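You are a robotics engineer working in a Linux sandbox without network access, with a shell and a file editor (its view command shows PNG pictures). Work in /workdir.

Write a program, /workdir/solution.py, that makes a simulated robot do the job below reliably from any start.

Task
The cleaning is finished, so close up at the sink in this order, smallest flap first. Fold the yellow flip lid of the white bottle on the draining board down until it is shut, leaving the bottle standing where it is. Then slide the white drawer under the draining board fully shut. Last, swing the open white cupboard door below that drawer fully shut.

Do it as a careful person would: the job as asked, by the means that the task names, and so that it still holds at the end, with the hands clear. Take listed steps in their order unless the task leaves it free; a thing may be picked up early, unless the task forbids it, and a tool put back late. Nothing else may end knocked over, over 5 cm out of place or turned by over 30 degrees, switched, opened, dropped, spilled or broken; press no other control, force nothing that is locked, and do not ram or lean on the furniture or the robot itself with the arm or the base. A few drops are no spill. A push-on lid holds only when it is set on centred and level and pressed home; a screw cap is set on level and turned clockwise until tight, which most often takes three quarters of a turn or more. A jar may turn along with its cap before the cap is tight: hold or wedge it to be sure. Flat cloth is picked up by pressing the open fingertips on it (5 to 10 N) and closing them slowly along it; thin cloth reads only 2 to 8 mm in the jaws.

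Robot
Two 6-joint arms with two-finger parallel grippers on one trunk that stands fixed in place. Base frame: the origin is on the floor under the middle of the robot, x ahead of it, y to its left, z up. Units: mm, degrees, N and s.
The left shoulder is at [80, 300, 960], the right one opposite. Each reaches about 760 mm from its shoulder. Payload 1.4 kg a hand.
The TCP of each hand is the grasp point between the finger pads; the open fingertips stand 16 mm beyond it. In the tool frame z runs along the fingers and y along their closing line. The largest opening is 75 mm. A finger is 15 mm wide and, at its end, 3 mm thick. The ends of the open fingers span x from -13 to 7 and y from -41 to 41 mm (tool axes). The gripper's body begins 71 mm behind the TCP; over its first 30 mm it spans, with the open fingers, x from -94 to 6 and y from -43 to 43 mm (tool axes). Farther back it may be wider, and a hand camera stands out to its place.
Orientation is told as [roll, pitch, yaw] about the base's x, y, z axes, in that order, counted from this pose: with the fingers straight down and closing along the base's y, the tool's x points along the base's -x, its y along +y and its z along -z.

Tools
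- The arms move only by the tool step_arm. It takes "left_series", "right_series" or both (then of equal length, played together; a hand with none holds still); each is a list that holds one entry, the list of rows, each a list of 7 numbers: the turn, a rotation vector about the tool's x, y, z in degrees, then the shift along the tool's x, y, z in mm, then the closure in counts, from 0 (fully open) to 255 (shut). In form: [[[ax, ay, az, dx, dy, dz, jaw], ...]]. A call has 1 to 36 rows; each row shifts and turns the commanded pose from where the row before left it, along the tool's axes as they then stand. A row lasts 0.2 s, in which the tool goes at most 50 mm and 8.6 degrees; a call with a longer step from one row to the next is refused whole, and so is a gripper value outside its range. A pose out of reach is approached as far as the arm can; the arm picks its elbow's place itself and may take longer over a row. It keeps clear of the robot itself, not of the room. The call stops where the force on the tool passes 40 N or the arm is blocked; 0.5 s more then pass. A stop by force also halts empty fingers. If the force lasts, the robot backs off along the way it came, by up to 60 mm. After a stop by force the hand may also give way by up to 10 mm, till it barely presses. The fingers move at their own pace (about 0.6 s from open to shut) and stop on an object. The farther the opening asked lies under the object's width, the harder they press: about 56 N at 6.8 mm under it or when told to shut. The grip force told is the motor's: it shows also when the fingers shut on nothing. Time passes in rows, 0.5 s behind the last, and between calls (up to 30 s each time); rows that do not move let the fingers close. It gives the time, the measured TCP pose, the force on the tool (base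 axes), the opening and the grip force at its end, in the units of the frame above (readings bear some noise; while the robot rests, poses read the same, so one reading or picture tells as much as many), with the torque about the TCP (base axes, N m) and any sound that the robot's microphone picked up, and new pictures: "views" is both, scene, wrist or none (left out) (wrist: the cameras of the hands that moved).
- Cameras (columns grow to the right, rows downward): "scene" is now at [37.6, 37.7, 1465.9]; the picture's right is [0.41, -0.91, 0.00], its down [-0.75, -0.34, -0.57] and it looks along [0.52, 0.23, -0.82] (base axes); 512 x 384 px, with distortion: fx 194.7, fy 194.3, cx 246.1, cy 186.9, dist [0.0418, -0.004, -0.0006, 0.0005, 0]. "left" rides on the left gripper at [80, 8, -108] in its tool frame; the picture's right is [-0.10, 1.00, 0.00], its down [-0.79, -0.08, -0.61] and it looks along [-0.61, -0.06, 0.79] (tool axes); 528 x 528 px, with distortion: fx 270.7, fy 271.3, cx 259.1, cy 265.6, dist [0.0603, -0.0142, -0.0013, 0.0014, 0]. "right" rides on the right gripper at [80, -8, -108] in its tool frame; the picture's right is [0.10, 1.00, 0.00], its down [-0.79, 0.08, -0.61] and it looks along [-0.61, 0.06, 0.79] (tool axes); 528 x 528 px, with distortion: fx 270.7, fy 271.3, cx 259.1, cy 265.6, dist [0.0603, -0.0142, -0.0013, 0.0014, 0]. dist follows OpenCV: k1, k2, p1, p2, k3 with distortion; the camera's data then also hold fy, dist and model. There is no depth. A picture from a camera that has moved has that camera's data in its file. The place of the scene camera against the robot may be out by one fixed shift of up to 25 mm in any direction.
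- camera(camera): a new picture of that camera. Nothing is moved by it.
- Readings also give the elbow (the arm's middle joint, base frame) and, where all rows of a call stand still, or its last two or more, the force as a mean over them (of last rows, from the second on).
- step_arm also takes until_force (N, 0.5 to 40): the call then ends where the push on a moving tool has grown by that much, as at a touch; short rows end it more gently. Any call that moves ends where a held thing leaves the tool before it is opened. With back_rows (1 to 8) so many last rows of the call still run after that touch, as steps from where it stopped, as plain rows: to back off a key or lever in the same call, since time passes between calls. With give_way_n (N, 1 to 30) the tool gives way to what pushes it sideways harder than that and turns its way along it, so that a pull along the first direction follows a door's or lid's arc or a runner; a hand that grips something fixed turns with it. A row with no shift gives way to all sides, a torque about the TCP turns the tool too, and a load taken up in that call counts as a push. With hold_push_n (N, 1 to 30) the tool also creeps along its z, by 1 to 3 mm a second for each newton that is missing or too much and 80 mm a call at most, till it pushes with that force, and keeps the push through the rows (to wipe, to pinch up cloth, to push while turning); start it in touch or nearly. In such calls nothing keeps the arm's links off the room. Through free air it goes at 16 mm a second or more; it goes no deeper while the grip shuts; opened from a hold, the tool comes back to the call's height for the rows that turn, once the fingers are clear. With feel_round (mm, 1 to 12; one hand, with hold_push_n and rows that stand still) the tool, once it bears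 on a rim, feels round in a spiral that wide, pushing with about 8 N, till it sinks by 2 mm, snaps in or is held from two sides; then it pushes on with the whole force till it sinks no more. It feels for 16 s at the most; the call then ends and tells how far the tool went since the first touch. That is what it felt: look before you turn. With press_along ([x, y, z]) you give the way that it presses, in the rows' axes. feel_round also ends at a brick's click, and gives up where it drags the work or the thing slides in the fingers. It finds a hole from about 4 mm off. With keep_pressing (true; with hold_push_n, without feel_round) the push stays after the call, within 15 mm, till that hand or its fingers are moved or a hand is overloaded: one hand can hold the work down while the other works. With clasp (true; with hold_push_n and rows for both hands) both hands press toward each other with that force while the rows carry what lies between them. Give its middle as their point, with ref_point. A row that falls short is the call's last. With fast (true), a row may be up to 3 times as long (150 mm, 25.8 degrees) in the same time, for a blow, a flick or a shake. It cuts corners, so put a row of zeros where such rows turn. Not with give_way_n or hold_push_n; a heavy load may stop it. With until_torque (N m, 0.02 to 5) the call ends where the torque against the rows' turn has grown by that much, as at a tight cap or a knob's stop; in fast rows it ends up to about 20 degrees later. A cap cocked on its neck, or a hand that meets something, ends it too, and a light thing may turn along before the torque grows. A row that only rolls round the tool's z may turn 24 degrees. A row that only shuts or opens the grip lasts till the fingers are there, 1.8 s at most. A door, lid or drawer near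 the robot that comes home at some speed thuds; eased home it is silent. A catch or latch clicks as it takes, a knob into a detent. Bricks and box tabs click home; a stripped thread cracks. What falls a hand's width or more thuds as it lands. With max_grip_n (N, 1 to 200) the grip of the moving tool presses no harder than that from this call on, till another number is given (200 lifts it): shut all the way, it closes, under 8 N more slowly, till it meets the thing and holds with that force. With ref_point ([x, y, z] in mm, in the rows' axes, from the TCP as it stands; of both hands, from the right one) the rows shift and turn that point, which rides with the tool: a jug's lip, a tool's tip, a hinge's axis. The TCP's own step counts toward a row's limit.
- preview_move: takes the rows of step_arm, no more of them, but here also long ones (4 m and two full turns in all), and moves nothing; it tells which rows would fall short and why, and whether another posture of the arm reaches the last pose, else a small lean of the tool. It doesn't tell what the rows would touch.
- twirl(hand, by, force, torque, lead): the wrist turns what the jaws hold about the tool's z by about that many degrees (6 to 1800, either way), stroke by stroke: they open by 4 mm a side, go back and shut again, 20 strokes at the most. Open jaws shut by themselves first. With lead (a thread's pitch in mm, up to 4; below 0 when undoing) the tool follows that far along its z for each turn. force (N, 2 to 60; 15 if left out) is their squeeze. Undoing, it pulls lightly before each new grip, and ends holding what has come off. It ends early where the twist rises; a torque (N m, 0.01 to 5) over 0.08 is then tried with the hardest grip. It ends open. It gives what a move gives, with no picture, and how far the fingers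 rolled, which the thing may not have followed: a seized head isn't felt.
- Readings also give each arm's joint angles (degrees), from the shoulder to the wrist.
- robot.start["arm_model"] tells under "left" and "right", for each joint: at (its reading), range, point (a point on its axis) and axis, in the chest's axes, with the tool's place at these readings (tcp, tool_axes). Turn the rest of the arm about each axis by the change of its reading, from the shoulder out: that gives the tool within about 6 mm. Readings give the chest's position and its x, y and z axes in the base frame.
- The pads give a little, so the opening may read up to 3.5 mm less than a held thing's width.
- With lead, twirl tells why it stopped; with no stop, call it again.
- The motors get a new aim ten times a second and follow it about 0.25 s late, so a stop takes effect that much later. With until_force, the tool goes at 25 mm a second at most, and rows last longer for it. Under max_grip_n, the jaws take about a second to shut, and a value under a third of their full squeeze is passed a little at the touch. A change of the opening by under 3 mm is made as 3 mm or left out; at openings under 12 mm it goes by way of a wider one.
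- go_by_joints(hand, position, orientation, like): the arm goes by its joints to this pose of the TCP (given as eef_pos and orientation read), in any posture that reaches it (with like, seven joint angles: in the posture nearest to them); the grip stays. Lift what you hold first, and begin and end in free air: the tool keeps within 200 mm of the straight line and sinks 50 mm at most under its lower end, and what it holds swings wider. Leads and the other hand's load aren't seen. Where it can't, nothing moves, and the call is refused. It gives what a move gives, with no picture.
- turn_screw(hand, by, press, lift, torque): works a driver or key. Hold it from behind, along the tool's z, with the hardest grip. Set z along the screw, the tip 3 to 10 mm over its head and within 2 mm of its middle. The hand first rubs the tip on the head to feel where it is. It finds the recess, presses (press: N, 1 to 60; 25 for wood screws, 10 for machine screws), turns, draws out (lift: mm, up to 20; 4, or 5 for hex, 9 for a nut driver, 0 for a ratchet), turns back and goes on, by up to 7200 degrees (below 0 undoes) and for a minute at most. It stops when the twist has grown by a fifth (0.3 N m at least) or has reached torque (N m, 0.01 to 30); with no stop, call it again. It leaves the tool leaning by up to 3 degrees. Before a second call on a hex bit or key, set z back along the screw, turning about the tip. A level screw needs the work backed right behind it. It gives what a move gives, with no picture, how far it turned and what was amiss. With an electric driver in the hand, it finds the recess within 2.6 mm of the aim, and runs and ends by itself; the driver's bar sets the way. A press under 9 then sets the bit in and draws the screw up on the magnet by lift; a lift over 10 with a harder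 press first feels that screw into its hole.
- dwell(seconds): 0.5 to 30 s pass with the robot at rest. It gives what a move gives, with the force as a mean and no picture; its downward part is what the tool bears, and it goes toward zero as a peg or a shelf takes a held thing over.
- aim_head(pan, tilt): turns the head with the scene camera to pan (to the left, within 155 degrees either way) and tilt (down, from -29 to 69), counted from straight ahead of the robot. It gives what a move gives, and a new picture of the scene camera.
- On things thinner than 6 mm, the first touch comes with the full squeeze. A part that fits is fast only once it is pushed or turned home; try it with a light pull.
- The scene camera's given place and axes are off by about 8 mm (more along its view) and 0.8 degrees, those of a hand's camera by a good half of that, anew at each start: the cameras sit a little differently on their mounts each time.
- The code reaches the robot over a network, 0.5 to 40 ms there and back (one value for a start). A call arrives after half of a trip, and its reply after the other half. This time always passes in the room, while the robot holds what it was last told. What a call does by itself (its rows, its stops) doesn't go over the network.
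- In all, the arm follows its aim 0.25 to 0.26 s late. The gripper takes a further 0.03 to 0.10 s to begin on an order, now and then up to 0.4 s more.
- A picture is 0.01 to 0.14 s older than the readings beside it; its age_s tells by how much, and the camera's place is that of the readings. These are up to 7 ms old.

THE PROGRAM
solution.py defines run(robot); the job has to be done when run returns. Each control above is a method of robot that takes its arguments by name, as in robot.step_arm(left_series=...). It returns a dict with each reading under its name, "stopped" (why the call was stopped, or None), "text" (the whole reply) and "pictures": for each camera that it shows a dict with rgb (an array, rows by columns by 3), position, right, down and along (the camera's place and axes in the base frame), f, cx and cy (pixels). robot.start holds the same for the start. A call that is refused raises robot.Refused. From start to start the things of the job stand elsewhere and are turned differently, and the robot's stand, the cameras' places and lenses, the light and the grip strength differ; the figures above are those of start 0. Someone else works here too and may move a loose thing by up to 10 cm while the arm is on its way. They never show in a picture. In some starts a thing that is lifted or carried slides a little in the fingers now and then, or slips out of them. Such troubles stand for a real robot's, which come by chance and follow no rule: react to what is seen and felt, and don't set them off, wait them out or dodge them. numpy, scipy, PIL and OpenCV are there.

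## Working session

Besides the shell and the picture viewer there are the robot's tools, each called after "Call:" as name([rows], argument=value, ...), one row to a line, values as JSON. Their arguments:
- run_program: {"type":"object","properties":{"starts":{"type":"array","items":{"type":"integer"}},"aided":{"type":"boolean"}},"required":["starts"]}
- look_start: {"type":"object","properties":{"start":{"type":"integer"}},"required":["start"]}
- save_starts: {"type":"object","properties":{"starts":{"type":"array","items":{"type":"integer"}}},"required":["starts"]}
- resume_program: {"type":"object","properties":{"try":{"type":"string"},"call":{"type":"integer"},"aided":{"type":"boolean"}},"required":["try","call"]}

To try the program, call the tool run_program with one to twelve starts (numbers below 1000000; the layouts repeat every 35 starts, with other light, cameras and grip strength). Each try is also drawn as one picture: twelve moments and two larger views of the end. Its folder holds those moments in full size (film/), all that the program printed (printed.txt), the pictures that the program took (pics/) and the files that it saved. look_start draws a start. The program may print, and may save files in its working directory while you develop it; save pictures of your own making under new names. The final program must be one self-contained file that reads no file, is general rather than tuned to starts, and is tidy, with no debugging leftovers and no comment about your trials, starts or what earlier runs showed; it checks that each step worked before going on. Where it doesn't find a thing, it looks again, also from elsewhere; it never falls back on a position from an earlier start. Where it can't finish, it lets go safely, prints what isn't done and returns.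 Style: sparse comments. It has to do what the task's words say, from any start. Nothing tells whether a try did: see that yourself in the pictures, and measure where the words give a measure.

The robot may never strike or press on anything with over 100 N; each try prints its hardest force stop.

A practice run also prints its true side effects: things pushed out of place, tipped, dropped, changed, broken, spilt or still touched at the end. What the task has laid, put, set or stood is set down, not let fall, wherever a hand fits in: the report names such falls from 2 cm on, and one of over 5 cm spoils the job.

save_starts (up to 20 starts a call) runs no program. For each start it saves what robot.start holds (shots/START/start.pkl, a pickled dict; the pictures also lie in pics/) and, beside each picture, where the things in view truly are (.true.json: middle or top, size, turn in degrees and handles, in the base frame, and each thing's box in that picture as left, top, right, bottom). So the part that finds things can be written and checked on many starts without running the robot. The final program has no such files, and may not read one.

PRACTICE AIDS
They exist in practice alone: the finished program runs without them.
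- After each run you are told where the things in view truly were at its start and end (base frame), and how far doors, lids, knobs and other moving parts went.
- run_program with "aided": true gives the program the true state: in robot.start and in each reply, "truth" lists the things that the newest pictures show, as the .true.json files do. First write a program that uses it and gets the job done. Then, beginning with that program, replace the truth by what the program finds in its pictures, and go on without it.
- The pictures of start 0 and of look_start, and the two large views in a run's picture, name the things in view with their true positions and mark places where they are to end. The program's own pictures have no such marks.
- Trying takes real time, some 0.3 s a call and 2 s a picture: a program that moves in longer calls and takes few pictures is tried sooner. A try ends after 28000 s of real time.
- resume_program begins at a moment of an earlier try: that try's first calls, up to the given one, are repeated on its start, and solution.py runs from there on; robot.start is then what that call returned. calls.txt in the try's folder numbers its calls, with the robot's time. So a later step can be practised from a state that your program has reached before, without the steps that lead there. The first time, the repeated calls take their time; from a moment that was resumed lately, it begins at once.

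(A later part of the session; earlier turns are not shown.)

View /workdir/v/b.png

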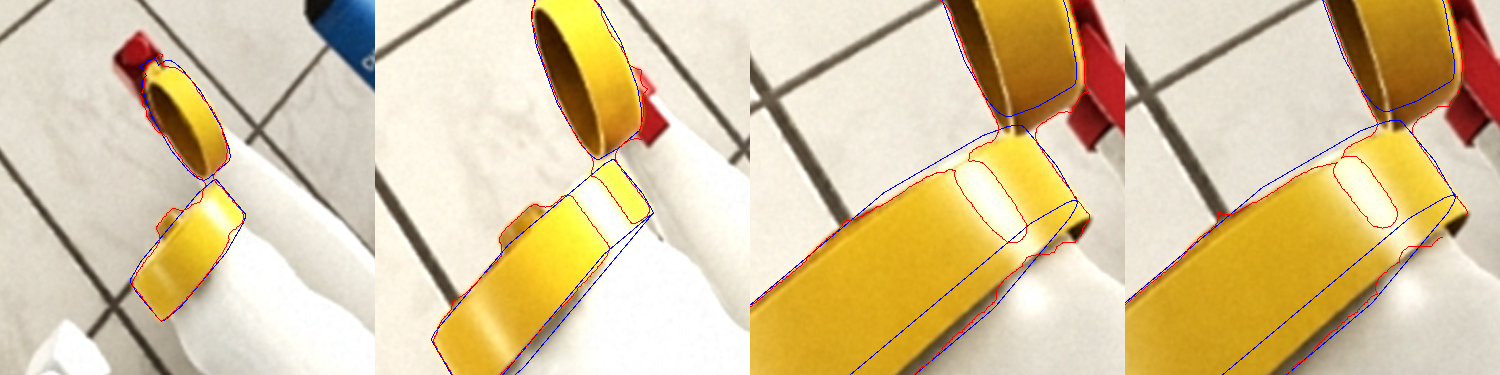

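View /workdir/v/a.png

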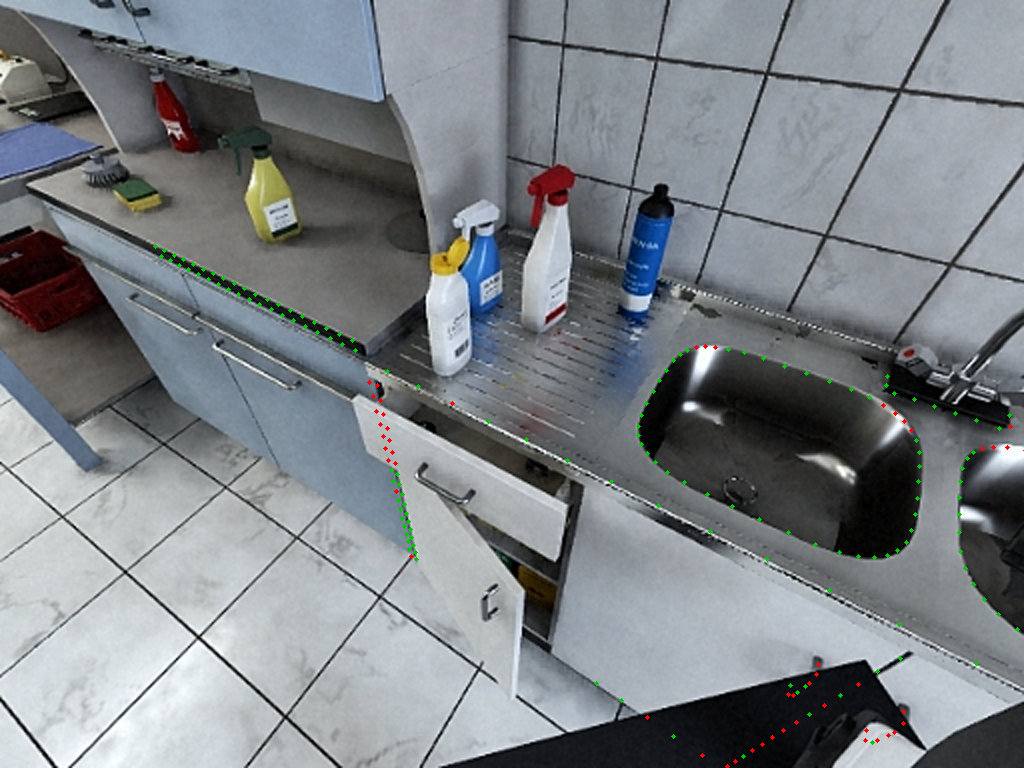

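```bash
cd /workdir/dev; cat build.sh; wc -l p_*.py; cat p_base.py p_arm.py p_unit.py
```

```text
cd /workdir/dev; cat p_base.py p_arm.py p_unit.py p_vis.py p_find.py $(ls p_cap.py p_job.py 2>/dev/null) > sol.py
python lint.py sol.py; cp sol.py ../solution.py
  217 p_arm.py
   86 p_base.py
   88 p_cap.py
   92 p_find.py
  327 p_job.py
   91 p_unit.py
  130 p_vis.py
 1031 total
"""Shuts the bottle's flip lid, then the drawer, then the cupboard door of the sink unit.

Lengths are in mm, angles in degrees. The unit's frame has its origin on the floor under the
door's hinge, with x into the unit, y to the left along its front and z up.
"""
import itertools
from contextlib import suppress
from functools import cached_property

import cv2
import numpy as np
from scipy.optimize import least_squares
from scipy.spatial.transform import Rotation

X, Y, Z = np.eye(3)
FINGERS_DOWN = np.diag([-1.0, 1.0, -1.0])
OPEN, SHUT = 0, 255
STILL = [0.0] * 6
STOWED = np.array([-60.0, -25, 120, 60, 90, 0])
TIP = np.array([-3.0, 0.0, 16.0])
PAD = np.array([7.0, 37.5, 14.0])  # the spot on an open finger that bears on the lid
OPEN_TIPS = np.array([[5.7, -38.6, 16.0], [5.7, 38.6, 16.0]])
STIFFNESS = np.array([80.0, 80.0, 80.0, 10.0, 10.0, 10.0])  # of the joints, N m/rad
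FINGER_BALLS = np.array(
    [[x, side * y, z, r] for x, y, z, r in [(-3, 38, 9, 8), (-7, 35, -10, 14), (-16, 26, -35, 24), (-30, 12, -60, 34)]
     for side in (-1, 1)], float)
HAND_BALLS = np.array(
    [*[[x, y, -86, 19] for x in (-82, -44, -6) for y in (-32, 32)],
     [-44, 0, -125, 36], [-44, 0, -165, 40], [40, 0, -140, 16], [88, 0, -120, 32]], float)

BOARD_Z = 859.0
PANEL_WIDTH = 400.0
DRAWER_Z = (680.0, 824.0)
DOOR_Z = (105.0, 675.0)
CAP_TOP = BOARD_Z + 205.0
STANDOFF = 55.0


class Failed(Exception):
    pass


def turn(axis, degrees):
    """Rotation matrices about a unit axis, one for each angle."""
    k = np.cross(np.eye(3), axis)
    t = np.radians(degrees)[..., None, None]
    return np.eye(3) + np.sin(t) * k + (1 - np.cos(t)) * (k @ k)


def rotvec(R):
    flat = Rotation.from_matrix(R.reshape(-1, 3, 3)).as_rotvec(degrees=True)
    return flat.reshape(R.shape[:-1])


def from_rotvec(degrees):
    return Rotation.from_rotvec(degrees, degrees=True).as_matrix()


def apply(R, v):
    return (R @ np.asarray(v, float)[..., None])[..., 0]


def bearing(v):
    return np.degrees(np.arctan2(v[..., 1], v[..., 0]))


def wrap(degrees):
    return (degrees + 180) % 360 - 180


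def pointing(heading, dip, roll=0.0):
    """Tool axes with the fingers along a heading, dipped below the level."""
    return turn(Z, heading) @ turn(Y, np.subtract(dip, 90)) @ FINGERS_DOWN @ turn(Z, roll)


def box(low, high, R=np.eye(3), origin=np.zeros(3)):
    low, high = np.array(low, float), np.array(high, float)
    return origin + R @ (low + high) / 2, R, (high - low) / 2


ROBOT_BODY = [box([-150, -415, 865], [152, 415, 895]), box([-90, -90, 0], [90, 90, 870]),
              box([-60, -50, 890], [50, 50, 1400]), box([-110, -110, 1370], [110, 110, 1550])]


np.set_printoptions(precision=1, suppress=True, linewidth=200) #DEV
def note(*a): print(*[round(float(x), 2) if isinstance(x, (float, np.floating)) else x for x in a], file=open('log.txt', 'a')) #DEV


def rows_through(poses, step, swing):
    """Rows of even pace that lead from the first pose through the others."""
    p, R = (np.array(part) for part in zip(*poses))
    turns = rotvec(R[:-1].mT @ R[1:])
    pace = np.maximum(np.linalg.norm(np.diff(p, axis=0), axis=1) / step,
                      np.linalg.norm(turns, axis=1) / swing) + 1e-6
    marks = np.r_[0, pace.cumsum()]
    rows, (p0, R0) = [], poses[0]
    for mark in np.linspace(0, marks[-1], int(marks[-1]) + 2)[1:]:
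        i = min(np.searchsorted(marks, mark), len(pace)) - 1
        t = (mark - marks[i]) / pace[i]
        p1, R1 = p[i] + t * (p[i + 1] - p[i]), R[i] @ from_rotvec(t * turns[i])
        rows.append([*rotvec(R0.T @ R1).tolist(), *((p1 - p0) @ R0).tolist()])
        p0, R0 = p1, R1
    return rows


class Arm:
    """Kinematics and motion of one arm."""

    def __init__(self, robot, hand):
        model = robot.start["arm_model"][hand]
        chest = np.array(robot.start["chest position"])
        self.robot, self.hand = robot, hand
        self.moving = [i for i, (low, high) in enumerate(model["range"]) if high > low]
        self.at, span, points, axes = (
            np.array(model[key])[self.moving] for key in ("at", "range", "point", "axis"))
        self.low = span[:, 0] + [10, 10, 22, 5, 15, 8]
        self.high = span[:, 1] - [10, 15, 8, 5, 15, 8]
        self.points = points + chest
        self.axes = axes / np.linalg.norm(axes, axis=1, keepdims=True)
        self.tcp = np.array(model["tcp"]) + chest
        self.tool = Rotation.from_matrix(np.array(model["tool_axes"]).T).as_matrix()
        self.read(robot.start)
        self.aim = self.p, self.R
        self.jaw, self.heard = SHUT, ""
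        self.rng = np.random.default_rng(0)

    def read(self, reply):
        self.reply = reply
        self.p = np.array(reply[f"{self.hand}_eef_pos"])
        rpy = reply[f"{self.hand}_orientation"]
        self.R = Rotation.from_euler("xyz", rpy, degrees=True).as_matrix() @ FINGERS_DOWN
        self.q = np.array(reply[f"{self.hand}_joint angles"])[self.moving]
        self.force = np.array(reply[f"{self.hand}_contact_force"])
        self.tip = self.p + self.R @ TIP

    def fk(self, q):
        """TCP, tool axes, and a point and the axis of each joint."""
        R = np.broadcast_to(np.eye(3), q.shape[:-1] + (3, 3))
        shift, points, axes = 0.0, [], []
        for i in range(6):
            points.append(R @ self.points[i] + shift)
            axes.append(R @ self.axes[i])
            R = R @ turn(self.axes[i], q[..., i] - self.at[i])
            shift = points[-1] - R @ self.points[i]
        return R @ self.tcp + shift, R @ self.tool, np.stack(points, -2), np.stack(axes, -2)

    def ik(self, p, R):
        """Joint angles for the poses, and by how much each falls short."""
        shape = np.broadcast_shapes(p.shape[:-1], R.shape[:-2])
        q = np.tile([0.0, 30, 100, 0, 90, 0], shape + (1,))
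        wrist = p + apply(R, [-44, 0, -166])
        q[..., 0] = bearing(wrist - self.points[0]) * self.axes[0, 2]
        for _ in range(30):
            tcp, tool, points, axes = self.fk(q)
            miss = np.concatenate([p - tcp, 200 * np.radians(rotvec(R @ tool.mT))], -1)
            short = np.linalg.norm(miss, axis=-1)
            if (short < 0.3).all():
                break
            Jt = np.concatenate([np.cross(axes, tcp[..., None, :] - points), 200 * axes], -1)
            step = np.degrees(np.linalg.solve(Jt @ Jt.mT + 50 * np.eye(6), Jt @ miss[..., None]))
            step = step[..., 0] / np.maximum(1, np.abs(step).max(-2) / 25)
            q = np.clip(q + step, self.low, self.high)
        return q, short

    def give(self, q, force, spot=TIP):
        """Joint offsets that make a spot of the hand bear on something with that force."""
        tcp, tool, points, axes = self.fk(q)
        levers = np.cross(axes, (tcp + apply(tool, spot))[..., None, :] - points) / 1000
        return np.degrees(apply(levers, force) / STIFFNESS)

    def balls(self, q):
        """Centres and radii of balls that cover the arm, fingertips first."""
        tcp, tool, points, _ = self.fk(q)
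        own = np.r_[FINGER_BALLS * [1, self.jaw == OPEN, 1, 1], HAND_BALLS]
        hand = tcp[..., None, :] + own[:, :3] @ tool.mT
        links = [(1, 0.6, 42), (1, 0.8, 45), (2, 0, 55), (2, 0.25, 60), (2, 0.5, 50),
                 (2, 0.75, 45), (3, 0, 45), (4, 0, 45)]
        arm = np.stack([points[..., i, :] * (1 - t) + points[..., i + 1, :] * t
                        for i, t, _ in links], -2)
        return np.concatenate([hand, arm], -2), np.r_[own[:, 3], [r for *_, r in links]]

    def clearance(self, q, boxes, skip=0):
        centres, radii = self.balls(q)
        centres, radii = centres[..., skip:, :], radii[skip:]
        gap = np.full(q.shape[:-1], np.inf)
        for middle, R, half in boxes:
            out = np.abs((centres - middle) @ R) - half
            away = np.linalg.norm(np.maximum(out, 0), axis=-1) + np.minimum(out.max(-1), 0)
            gap = np.minimum(gap, (away - radii).min(-1))
        return gap

    def route(self, goal, boxes):
        """A short joint path to the goal with room to spare, or None."""
        boxes = boxes + ROBOT_BODY
        ends = self.clearance(np.array([self.q, goal]), boxes)
        t = np.linspace(0, 1, 25)[:, None]
        best, best_cost = None, np.inf
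        middle = np.array([self.q + (goal - self.q) * k for k in (1 / 3, 2 / 3)])
        for spread in (25, 25, 15, 10, 6):
            vias = middle + self.rng.normal(0, spread, (150, 2, 6)) * self.rng.uniform(0, 2, (150, 1, 1))
            vias[0] = middle
            vias = np.clip(vias, self.low, self.high)
            paths = ((1 - t) ** 3 * self.q + 3 * t * (1 - t) ** 2 * vias[:, :1]
                     + 3 * t ** 2 * (1 - t) * vias[:, 1:] + t ** 3 * goal)
            hops = np.linalg.norm(np.diff(self.fk(paths)[0], axis=1), axis=-1)
            gone = np.pad(hops.cumsum(1), ((0, 0), (1, 0)))
            wanted = np.minimum(ends[0] - 3 + gone / 5, ends[1] - 3 + (gone[:, -1:] - gone) / 5)
            gaps = self.clearance(paths, boxes)
            tight = np.maximum(np.minimum(wanted, 50) - gaps, 0).max(1)
            cost = np.linalg.norm(np.diff(paths, axis=1), axis=-1).sum(1) + 15 * tight
            i = cost.argmin()
            if cost[i] < best_cost:
                best_cost, middle = cost[i], vias[i]
                best = paths[i] if gaps[i].min() > min(ends.min() - 6, 20) else None
            if i == 0 and tight[0] == 0:
                break
        return best

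    def poses(self, path):
        return list(zip(*self.fk(np.asarray(path))[:2]))

    def nearest(self, p, R):
        """The pose itself, or the nearest one within reach."""
        return self.fk(self.ik(p, R)[0])[:2]

    def series(self, rows):
        return {f"{self.hand}_series": [[[*row, self.jaw] for row in rows]]}

    def step(self, rows, **options):
        """One call of step_arm; False where the arm was stopped or fell short."""
        self.read(self.robot.step_arm(**self.series(rows), **options))
        self.heard += str(self.reply.get("heard", ""))
        note('   step', len(rows), self.reply["stopped"], [(k, v) for k, v in self.reply.items() if "short" in k]) if self.reply["stopped"] or any("short" in key for key in self.reply) else 0 #DEV
        if self.reply["stopped"] or any("short" in key for key in self.reply):
            self.anchor()
            return False
        return True

    def anchor(self):
        """Sets the commanded pose to the present one, as rows count from it."""
        self.aim = self.p, self.R
        position, orientation, like = (
            self.reply[f"{self.hand}_{key}"] for key in ("eef_pos", "orientation", "joint angles"))
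        with suppress(self.robot.Refused):
            self.read(self.robot.go_by_joints(
                hand=self.hand, position=position, orientation=orientation, like=like))
            return #DEV
        note('anchor refused') #DEV

    def passable(self, poses):
        series = self.series(rows_through([self.aim, *poses], 60, 10))
        return not any("would fall short" in key for key in self.robot.preview_move(**series))

    def move(self, poses, step=35.0, **options):
        rows = rows_through([self.aim, *poses], step, 7)
        self.aim = poses[-1]
        return all(self.step(rows[i:i + 36], **options) for i in range(0, len(rows), 36))

    def settle(self, p, R, spot):
        """Brings a spot of the hand to its place in a pose close by, despite sag and friction."""
        aim = self.nearest(p, R)
        goal = aim[0] + aim[1] @ spot
        for _ in range(6):
            free = self.move([aim], 12)
            miss = goal - self.p - self.R @ spot
            note('     settle', miss) #DEV
            if not free or np.linalg.norm(miss) < 2:
                break
            aim = self.nearest(aim[0] + miss, R)
        self.move([(self.p, self.R)], 12)

    def travel(self, goal, boxes):
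        """Goes round the boxes to the joint angles; False where there is no way."""
        path = self.route(goal, boxes)
        if path is None or not self.passable(self.poses(path[1:])):
            return False
        if not self.move(self.poses(path[1:])):
            raise Failed(f"the {self.hand} arm was held up on its way")
        note('   travel', self.hand, self.p - self.aim[0]) #DEV
        return True

    def bear(self, force, spot=TIP):
        """Bears for a moment on what the spot touches. The joints act as springs."""
        offsets = np.linspace(0, 1, 9)[1:, None] * self.give(self.q, force, spot)
        ramp = [self.aim, *self.poses(self.ik(*self.aim)[0] + offsets)]
        for pace in 4, 5, 6, 7:
            rows = rows_through(ramp, 6 * pace, pace) + [STILL] * 3 + rows_through(ramp[::-1], 45, 7)
            if len(rows) <= 36:
                return self.passable(ramp[1:]) and self.step(rows)
        return False

    def back_off(self):
        self.anchor()
        self.move([self.nearest(self.p - STANDOFF * self.R[:, 2], self.R)], 15)

    def fold_up(self):
        """Lifts the hand, draws it in and swings it out of the head's view."""
        self.anchor()
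        lifted = self.ik(self.p + [-20, 0, 40], self.R)[0]
        drawn_in = STOWED * [0, 1, 1, 1, 1, 1]
        path = np.r_[np.linspace(lifted, drawn_in, 6), np.linspace(drawn_in, STOWED, 8)[1:]]
        if not self.move(self.poses(path)):
            raise Failed(f"the {self.hand} arm was held up on its way")

class Unit:
    """The sink unit: its place, and how far its drawer and door stand open."""

    def __init__(self, origin, yaw, drawer=0.0, door=0.0):
        self.origin, self.yaw, self.R = np.array(origin, float), yaw, turn(Z, yaw)
        self.drawer, self.door = drawer, door

    def to_base(self, local):
        return np.asarray(local, float) @ self.R.T + self.origin

    def to_local(self, point):
        return (point - self.origin) @ self.R

    def on_panel(self, name, local, opening):
        """Where points of the shut drawer or door lie when it is that far open."""
        return self.to_base(local - opening * X if name == "drawer" else local @ turn(Z, opening))

    def boxes(self, drawer=None, door=None):
        drawer = self.drawer if drawer is None else drawer
        door = self.door if door is None else door
        fixed, hinged = (self.R, self.origin), (self.R @ turn(Z, -door), self.origin)
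        return [box([0, -2000, 0], [600, 0, BOARD_Z], *fixed),
                box([-6, -2000, DRAWER_Z[1]], [600, 0, BOARD_Z + 5], *fixed),
                box([-5, 0, 0], [600, 1500, 905], *fixed),
                box([200, 0, 0], [600, 1500, 2000], *fixed),
                box([-35, -2000, 620], [0, -740, 790], *fixed),
                box([-drawer, -PANEL_WIDTH, DRAWER_Z[0]], [50, 0, DRAWER_Z[1]], *fixed),
                box([-drawer - 35, -255, 744], [0, -141, 760], *fixed),
                box([0, -PANEL_WIDTH, DOOR_Z[0]], [18, 0, DOOR_Z[1]], *hinged),
                box([-35, -361, 518], [0, -345, 632], *hinged)]

    def bottles(self, cap):
        """Room for the bottle, and for whatever stands behind it on the board."""
        front = self.to_local(cap.top)[0] + 90 if cap else 0
        behind = [box([front, -1300, 0], [600, 0, 1160], self.R, self.origin)]
        return behind + [box([-42, -42, -210], [42, 42, 48], self.R, cap.top)] if cap else behind


class Panel:
    """The drawer or the door, as something to push shut."""

    def __init__(self, unit, name):
        self.unit, self.name = unit, name
        if name == "drawer":
            self.spots = list(itertools.product((-65, -90, -305, -335), (735, 760, 780)))
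        else:
            self.spots = list(itertools.product((-170, -210, -250, -290), (560, 600, 630)))

    def opening(self):
        return getattr(self.unit, self.name)

    def place(self, spots, opening):
        """Points on the face, the way they move as it shuts, and the heading of that way."""
        local = np.insert(np.asarray(spots, float), 0, 0, axis=-1)
        if self.name == "drawer":
            return self.unit.to_base(local - opening * X), self.unit.R @ X, self.unit.yaw
        swing = turn(Z, -opening)
        return self.unit.to_base(local @ swing.T), self.unit.R @ swing @ X, self.unit.yaw - opening

    def pose(self, choice, opening, standoff):
        """Tool poses for choices of (y, z, heading, dip, roll)."""
        point, way, heading = self.place(choice[..., :2], opening)
        R = pointing((heading + self.unit.yaw) / 2 + choice[..., 2], choice[..., 3], choice[..., 4])
        return point - standoff * way - apply(R, TIP), R

    def plans(self, arms, extra):
        """Ways to push, best first: stiff at the wrist, with room around the hand."""
        full, found = self.opening(), []
        stages = [(0, -20), (full, STANDOFF), (0, 0), (full / 2, 0), (full, 0)]
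        for arm in arms:
            choices = np.array([(*spot, *tool) for spot, tool in itertools.product(
                self.spots, itertools.product(range(-45, 46, 15), range(0, 51, 10), (-80, -40, 0, 40, 80)))], float)
            gap, cost = np.full(len(choices), np.inf), np.zeros(len(choices))
            for opening, standoff in stages:
                q, short = arm.ik(*self.pose(choices, opening, standoff))
                good = short < 1
                gap = np.minimum(gap, arm.clearance(q, ROBOT_BODY) - 10)
                if standoff >= 0:
                    boxes = self.unit.boxes(**{self.name: opening}) + extra
                    gap = np.minimum(gap, arm.clearance(q, boxes, skip=8))
                    good &= arm.clearance(q, boxes, skip=4) > 3
                give = arm.give(q, 10 * self.place(choices[:, :2], opening)[1])
                cost = np.maximum(cost, np.linalg.norm(give[:, 3:], axis=1))
                good &= gap > 10
                choices, gap, cost = choices[good], gap[good], cost[good]
                if not len(choices):
                    break
            cost += 0.4 * np.maximum(45 - gap, 0) + np.abs(choices[:, 4]) / 80
            found += [(c, arm, choice) for c, choice in zip(cost, choices)]
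        return sorted(found, key=lambda plan: plan[0])
```

```bash
cd /workdir/dev; cat p_vis.py p_find.py p_cap.py
```

```text
def sample(image, pixels, *layer):
    """The image's values at the nearest pixels; zero outside it."""
    x, y = np.moveaxis(np.rint(np.clip(pixels, -1, 9999)).astype(int), -1, 0)
    inside = (x >= 0) & (y >= 0) & (x < image.shape[1]) & (y < image.shape[0])
    return image[y * inside, x * inside, *layer] * inside


class View:
    """A picture with its camera."""

    def __init__(self, picture):
        self.rgb = np.ascontiguousarray(picture["rgb"], np.uint8)
        self.gray = cv2.cvtColor(self.rgb, cv2.COLOR_RGB2GRAY)
        self.position = np.array(picture["position"], float)
        axes = np.array([picture["right"], picture["down"], picture["along"]], float)
        self.R = Rotation.from_matrix(axes.T).as_matrix()
        self.focus = np.array([picture["f"], picture.get("fy", picture["f"])])
        self.centre = np.array([picture["cx"], picture["cy"]])
        self.dist = np.array(picture.get("dist", np.zeros(5)), float)

    def project(self, points):
        x, y, z = np.moveaxis((points - self.position) @ self.R, -1, 0)
        x, y = x / np.maximum(z, 1), y / np.maximum(z, 1)
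        k1, k2, p1, p2, k3 = self.dist
        r2 = np.minimum(x * x + y * y, 3)
        gain = 1 + r2 * (k1 + r2 * (k2 + r2 * k3))
        bent = [x * gain + 2 * p1 * x * y + p2 * (r2 + 2 * x * x),
                y * gain + 2 * p2 * x * y + p1 * (r2 + 2 * y * y)]
        return np.stack(bent, -1) * self.focus + self.centre

    def rays(self, pixels):
        flat = ((np.reshape(pixels, (-1, 2)) - self.centre) / self.focus)[:, None]
        flat = cv2.undistortPoints(flat, np.eye(3), self.dist)[:, 0]
        rays = np.c_[flat, np.ones(len(flat))] @ self.R.T
        return rays / np.linalg.norm(rays, axis=1, keepdims=True)

    @cached_property
    def doubled(self):
        return cv2.resize(self.gray, None, fx=2, fy=2, interpolation=cv2.INTER_CUBIC)

    @cached_property
    def unhidden(self):
        """1 wherever the robot's own black parts are not in the way."""
        black = cv2.morphologyEx(np.uint8(self.gray < 60), cv2.MORPH_OPEN, np.ones((11, 11)))
        return 1 - cv2.dilate(black, np.ones((9, 9)))

    def room_axes(self, guesses):
        """The room's three directions as the picture's straight edges show them, or None."""
        ends = cv2.createLineSegmentDetector(cv2.LSD_REFINE_STD, 0.7).detect(self.doubled)[0]
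        if ends is None:
            return None
        ends = ends.reshape(-1, 2, 2) / 2 - 0.25
        length = np.linalg.norm(ends[:, 0] - ends[:, 1], axis=1)
        keep = (length > 10) & (sample(self.unhidden, ends.mean(1)) > 0)
        if keep.sum() < 12:
            return None
        normals = np.cross(self.rays(ends[keep, 0]), self.rays(ends[keep, 1]))
        normals /= np.linalg.norm(normals, axis=1, keepdims=True)
        weights = np.minimum(length[keep], 60) ** 1.5
        votes = np.exp(-(np.abs(normals @ guesses).min(-1) / 0.02) ** 2) @ weights
        axes = guesses[votes.argmax()]
        for tolerance in np.radians(np.repeat([1.5, 1.0, 0.7, 0.5], 3)):
            along = axes.T[np.abs(normals @ axes).argmin(1)]
            miss = (normals * along).sum(1)
            J = np.cross(along, normals)
            Jw = J.T * weights / (1 + (miss / tolerance) ** 2) ** 2
            axes = from_rotvec(np.degrees(np.linalg.solve(Jw @ J + np.eye(3), -Jw @ miss))) @ axes
        return axes

    @cached_property
    def edge_nearness(self):
        """One over the distance to an edge, for 24 directions of the step from dark to light."""
        image = cv2.GaussianBlur(np.log(self.doubled + np.float32(40)), (0, 0), 1.3)
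        dx, dy = (np.int16(1000 * cv2.Sobel(image, -1, *d)) for d in ((1, 0), (0, 1)))
        edges = cv2.Canny(dx, dy, 60, 120, L2gradient=True) > 0
        direction = np.degrees(np.arctan2(dy, dx))
        layers = [np.uint8(~edges | (np.abs(wrap(direction - 15 * i)) > 19)) for i in range(24)]
        return np.dstack([2 / (cv2.distanceTransform(layer, cv2.DIST_L2, 3) + 0.01)
                          for layer in layers])

    def support(self, edges, tolerance):
        """For short edges with the dark side on their left: how well the picture shows each."""
        pixels = self.project(edges)
        direction = bearing(pixels[..., 1, :] - pixels[..., 0, :]) + 90
        layer = np.rint(direction / 15).astype(int) % 24
        near = (tolerance * sample(self.edge_nearness, 2 * pixels[..., 0, :] + 0.5, layer)) ** 2
        return near / (1 + near)

    @cached_property
    def yellow(self):
        """How yellow each pixel is, with the colour cast taken out; over 0.5 on yellow things."""
        image = cv2.GaussianBlur(self.rgb.astype(np.float32), (0, 0), 0.6)
        plain = image[(self.gray > np.median(self.gray)) & (image.max(-1) < 250)]
        cast = np.median(plain / plain.mean(1, keepdims=True), 0) if len(plain) else np.ones(3)
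        r, g, b = np.moveaxis(image / cast.astype(np.float32), -1, 0)
        chroma = np.minimum(r, 1.4 * g) - b
        golden = (chroma > 0.4 * r) & (chroma > 30) & (g > 0.52 * r)
        peak = cv2.dilate(chroma * golden, np.ones((5, 5)))
        level = np.where(peak > 0, chroma / np.maximum(peak, 1), 0)
        return np.where(cv2.erode(np.uint8(golden), np.ones((3, 3))), 1, level).astype(np.float32)

    def yellow_outlines(self):
        """The outlines of yellow things, across glints and seams, but not where black borders."""
        mask = np.uint8(cv2.resize(self.yellow, None, fx=3, fy=3) > 0.5)
        light = cv2.erode(cv2.dilate(self.rgb.max(-1), np.ones((3, 3))), np.ones((9, 9)))
        count, groups = cv2.connectedComponents(cv2.dilate(mask, np.ones((25, 25))))
        areas, outlines = np.bincount(groups[mask > 0], minlength=count), []
        for group in np.flatnonzero(areas > 300):
            size = min(int(np.sqrt(areas[group]) / 14), 16) * 2 + 1
            disc = cv2.getStructuringElement(cv2.MORPH_ELLIPSE, (size, size))
            patch = cv2.morphologyEx(mask * (groups == group), cv2.MORPH_CLOSE, disc)
            contours = cv2.findContours(patch, cv2.RETR_EXTERNAL, cv2.CHAIN_APPROX_NONE)[0]
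            pixels = (np.concatenate(contours)[:, 0] - 1) / 3
            outlines.append(pixels[sample(light, pixels) > 55])
        return [pixels for pixels in outlines if len(pixels) > 50]

    def fingertip(self, root, tip):
        """The pixel of a dark finger's end near where it is expected, or None."""
        root, tip = self.project(np.array([root, tip]))
        ahead = (tip - root) / np.linalg.norm(tip - root)
        grid = np.dstack(np.meshgrid(*[np.arange(-120, 121) / 3] * 2))
        pixels = np.float32(tip + grid @ np.array([[-ahead[1], ahead[0]], ahead]))
        patch = cv2.remap(self.gray, pixels, None, cv2.INTER_CUBIC)
        x, y = np.moveaxis(grid[84:133, 96:145], -1, 0)
        wedge = np.float32(np.clip(np.maximum(y, np.abs(x) + y / 2 - 1.8), -0.8, 0.8))
        match = cv2.matchTemplate(np.log(np.float32(np.clip(patch, 30, 160))), wedge, cv2.TM_CCOEFF_NORMED)
        _, best, _, (column, row) = cv2.minMaxLoc(match)
        return pixels[row + 36, column + 24] if best > 0.8 else None


def trace(*corners, pitch=25.0, both=False):
    """Short edges along a line; with both, a thin dark line instead of a step."""
    corners, edges = np.array(corners, float), []
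    for a, b in zip(corners, corners[1:]):
        length = np.linalg.norm(b - a)
        count = max(1, round(length / pitch))
        points = a + (np.arange(count)[:, None] + 0.5) / count * (b - a)
        edges += [np.stack([points, points + sign * (b - a) / length], 1) for sign in (1, -1)[:1 + both]]
    return np.concatenate(edges)


def basin(y):
    t = np.radians(np.arange(0, 361, 9))
    a, b = (np.sign(c) * np.abs(c) ** 0.53 for c in (np.cos(t), np.sin(t)))
    return trace(*np.c_[212 + 161 * a, y + 181 * b, np.full(len(t), 855)], pitch=40)


def handle(*feet):
    a, b = np.insert(np.array(feet, float), 0, 0, axis=1)
    return trace(a, a - 28 * X, b - 28 * X, b, pitch=14, both=True)


FIXED_EDGES = np.concatenate([
    basin(-612), basin(-1018),
    trace([0, 0, 855], [0, -1230, 855], pitch=70),
    trace([0, 0, 105], [0, 0, 820], pitch=40),
    trace([0, 18, 820], [0, 18, 105], pitch=40),
    trace([0, -814, 820], [0, -814, 105], pitch=50, both=True),
    trace([0, -1224, 820], [0, -1224, 105], pitch=70),
    trace([0, -1224, 100], [0, -500, 100], pitch=60),
    trace([0, 20, 892], [0, 600, 892], pitch=30),
    trace([0, 600, 868], [0, 20, 868], pitch=30),
    trace([442, -737, 859], [392, -737, 859], [392, -892, 859], [442, -892, 859]),
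    handle([-766, 605], [-766, 700])[::3], handle([-861, 605], [-861, 700])[::3]])
PANEL_EDGES = {
    "drawer": np.concatenate([
        handle([-148, 752], [-248, 752]),
        trace([16, -20, 824], [16, -380, 824], pitch=35),
        trace([0, -403, 824], [0, -403, 675], [0, -200, 675]),
        trace([0, 0, 675], [0, 0, 824])]),
    "door": np.concatenate([
        handle([-352, 525], [-352, 625]),
        trace([16, -180, 675], [16, -400, 675], pitch=20),
        trace([9, -404, 675], [9, -404, 105], pitch=50, both=True)])}


def opening_seen(view, unit, name):
    """How far the drawer or the door stands open, and how well the picture bears that out."""
    trials = np.arange(-15, 250, 1.5) if name == "drawer" else np.arange(-2, 60, 0.25)
    edges = np.array([unit.on_panel(name, PANEL_EDGES[name], opening) for opening in trials])
    scores = view.support(edges, 1.2).mean(1)
    return trials[scores.argmax()], scores.max()


def find_unit(view):
    """The unit as the head's picture shows it, or None. The view is levelled on it."""
    axes = view.room_axes(turn(Z, np.arange(90.0)))
    if axes is None:
        return None
    view.R = turn(Z, bearing(axes[:, 0])) @ axes.T @ view.R
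    floor = np.array(list(itertools.product(range(250, 1001, 20), range(-500, 1301, 20), [0])))
    steps = np.array(list(itertools.product(range(-3, 4), repeat=3)))
    fits = []
    view.fits = [] #DEV
    for yaw in wrap(bearing(axes[:, 0]) + np.arange(0, 360, 90)):
        R = turn(Z, yaw)
        if R[:, 0] @ view.R[:, 2] < -0.2:
            continue
        edges, origins = FIXED_EDGES @ R.T, floor @ R.T + view.position * [1, 1, 0]
        rough = view.support(origins[:, None, None] + edges, 4).mean(1)
        for _ in range(8):
            origin = origins[rough.argmax()]
            rough[np.linalg.norm(origins - origin, axis=1) < 70] = 0
            for step, tolerance in (12, 2.5), (4, 1.5), (1.5, 1.0):
                trials = origin + step * steps @ R.T
                scores = view.support(trials[:, None, None] + edges, tolerance).mean(1)
                origin = trials[scores.argmax()]
            unit = Unit(origin, yaw)
            unit.drawer, drawer_score = opening_seen(view, unit, "drawer")
            unit.door, door_score = opening_seen(view, unit, "door")
            view.fits.append(np.r_[100 * np.array([scores.max() + drawer_score + door_score, scores.max(), drawer_score, door_score]), origin].round().astype(int).tolist()) #DEV
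            if scores.max() > 0.35 and drawer_score > 0.45 and door_score > 0.35:
                fits.append((scores.max() + drawer_score + door_score, unit))
    view.fits.sort(reverse=True) #DEV
    score, unit = max(fits, key=lambda fit: fit[0], default=(0, None))
    if score < 1.45:
        return None
    view.position[2] -= unit.origin[2]
    unit.origin[2] = 0
    return unit


RING = turn(Z, np.arange(0, 360, 10.0)) @ X
COLLAR = np.r_[20 * RING, 20 * RING - 14.5 * Z]
LID = np.r_[19.75 * RING, 19.75 * RING + 9.6 * Z]
TAB = np.array(list(itertools.product((17, 23.2), (-6.8, 6.8), (2.4, 4.6))))
HINGE = np.array([-20.45, 0, 1.8])


class Cap:
    """The bottle's cap: the middle of its collar's top, the way its lid folds, the lid's angle."""

    def __init__(self, top, heading, angle):
        self.top, self.heading, self.angle = np.array(top, float), heading, angle
        self.R = turn(Z, heading)

    def to_base(self, local):
        return self.top + np.asarray(local, float) @ self.R.T

    def on_lid(self, local):
        return self.to_base((local - HINGE) @ turn(Y, self.angle) + HINGE)

    def outline_distance(self, view, pixels):
        """Signed distance in pixels from the yellow parts' outline, negative inside."""
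        def distance(points):
            return (reach - (view.project(points) @ RING[:, :2].T).max(0)).max(1)

        reach = pixels @ RING[:, :2].T
        collar = distance(self.to_base(COLLAR))
        if view.position[2] < self.top[2] + COLLAR[-1, 2]:
            collar = np.maximum(collar, -distance(self.to_base(COLLAR[len(RING):])))
        return np.min([collar, distance(self.on_lid(LID)), distance(self.on_lid(TAB))], 0)

    def filled(self, view):
        """The share of the collar and the lid that shows yellow."""
        inner = np.r_[self.to_base(0.7 * COLLAR[:len(RING)] - 4 * Z), self.on_lid(0.7 * LID + Z)]
        return (sample(view.yellow, view.project(inner)) > 0.5).mean()


def fit_cap(view, pixels, top, prior, slack):
    """The cap that best explains an outline, and its misfit. Prior and slack: x, y, z, heading."""
    def misfit(x, count, blur):
        some = pixels[::max(1, len(pixels) // count)]
        miss = (Cap(x[:3], *x[3:]).outline_distance(view, some) + 0.4) / blur
        miss = np.sign(miss) * np.sqrt(np.log1p(miss ** 2) / len(some))
        strayed = np.r_[x[:3] - prior[:3], wrap(x[3] - prior[3])] / slack
        return np.r_[miss, strayed, min(x[4] + 3, 0), max(x[4] - 125, 0)]

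    def solve(x, count, blur):
        fit = least_squares(misfit, x, args=(count, blur), x_scale=[1, 1, 1, 4, 4], max_nfev=25)
        return 2 * fit.cost + 1 - Cap(fit.x[:3], *fit.x[3:]).filled(view), fit.x.tolist()

    starts = [[*(top + np.sin(np.radians(angle)) * (turn(Z, way) @ [10, 0, -8])), way, angle]
              for way in prior[3] + np.arange(0, min(360, slack[3]), 60) for angle in (100, 50, 20, 4)]
    rough = sorted(solve(x, 60, np.sqrt(len(pixels)) / 9) for x in starts)
    cost, x = min(solve(x, 250, 0.7) for _, x in rough[:4])
    return Cap(x[:3], wrap(x[3]), x[4]), cost


def find_cap(view, unit, last=None, steady=False):
    """The cap over the draining board, or None.

    From afar its height gives its distance, from nearby its size does. A low lid hardly shows
    its heading, so that is kept, and a steady cap is expected close to where it last was.
    """
    def over_board(point, slack):
        x, y, z = unit.to_local(point)
        return -50 < x < 480 and -450 < y < 50 and abs(z - CAP_TOP) < slack

    if last is None:
        prior, slack = [0, 0, CAP_TOP, 0], [np.inf, np.inf, 3, np.inf]
    elif steady:
        prior, slack = [*last.top, last.heading], [12, 12, 12, 30]
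    else:
        prior, slack = [*last.top, last.heading], [500, 500, 150, 30 if last.angle < 45 else 400]
    found = []
    for pixels in view.yellow_outlines():
        ray = view.rays(pixels.mean(0))[0]
        if last is None:
            top = view.position + ray * (CAP_TOP + 8 - view.position[2]) / min(ray[2], -0.01)
        else:
            top = view.position + ray * np.linalg.norm(last.top - view.position)
        if over_board(top, 80):
            cap, misfit = fit_cap(view, pixels, top, prior, slack)
            cap.misfit, cap.pixels = misfit, pixels #DEV
            if misfit < 2.5 and cap.filled(view) > 0.5 and over_board(cap.top, 45):
                found.append((misfit, cap))
    return min(found, key=lambda fit: fit[0])[1] if found else None
```

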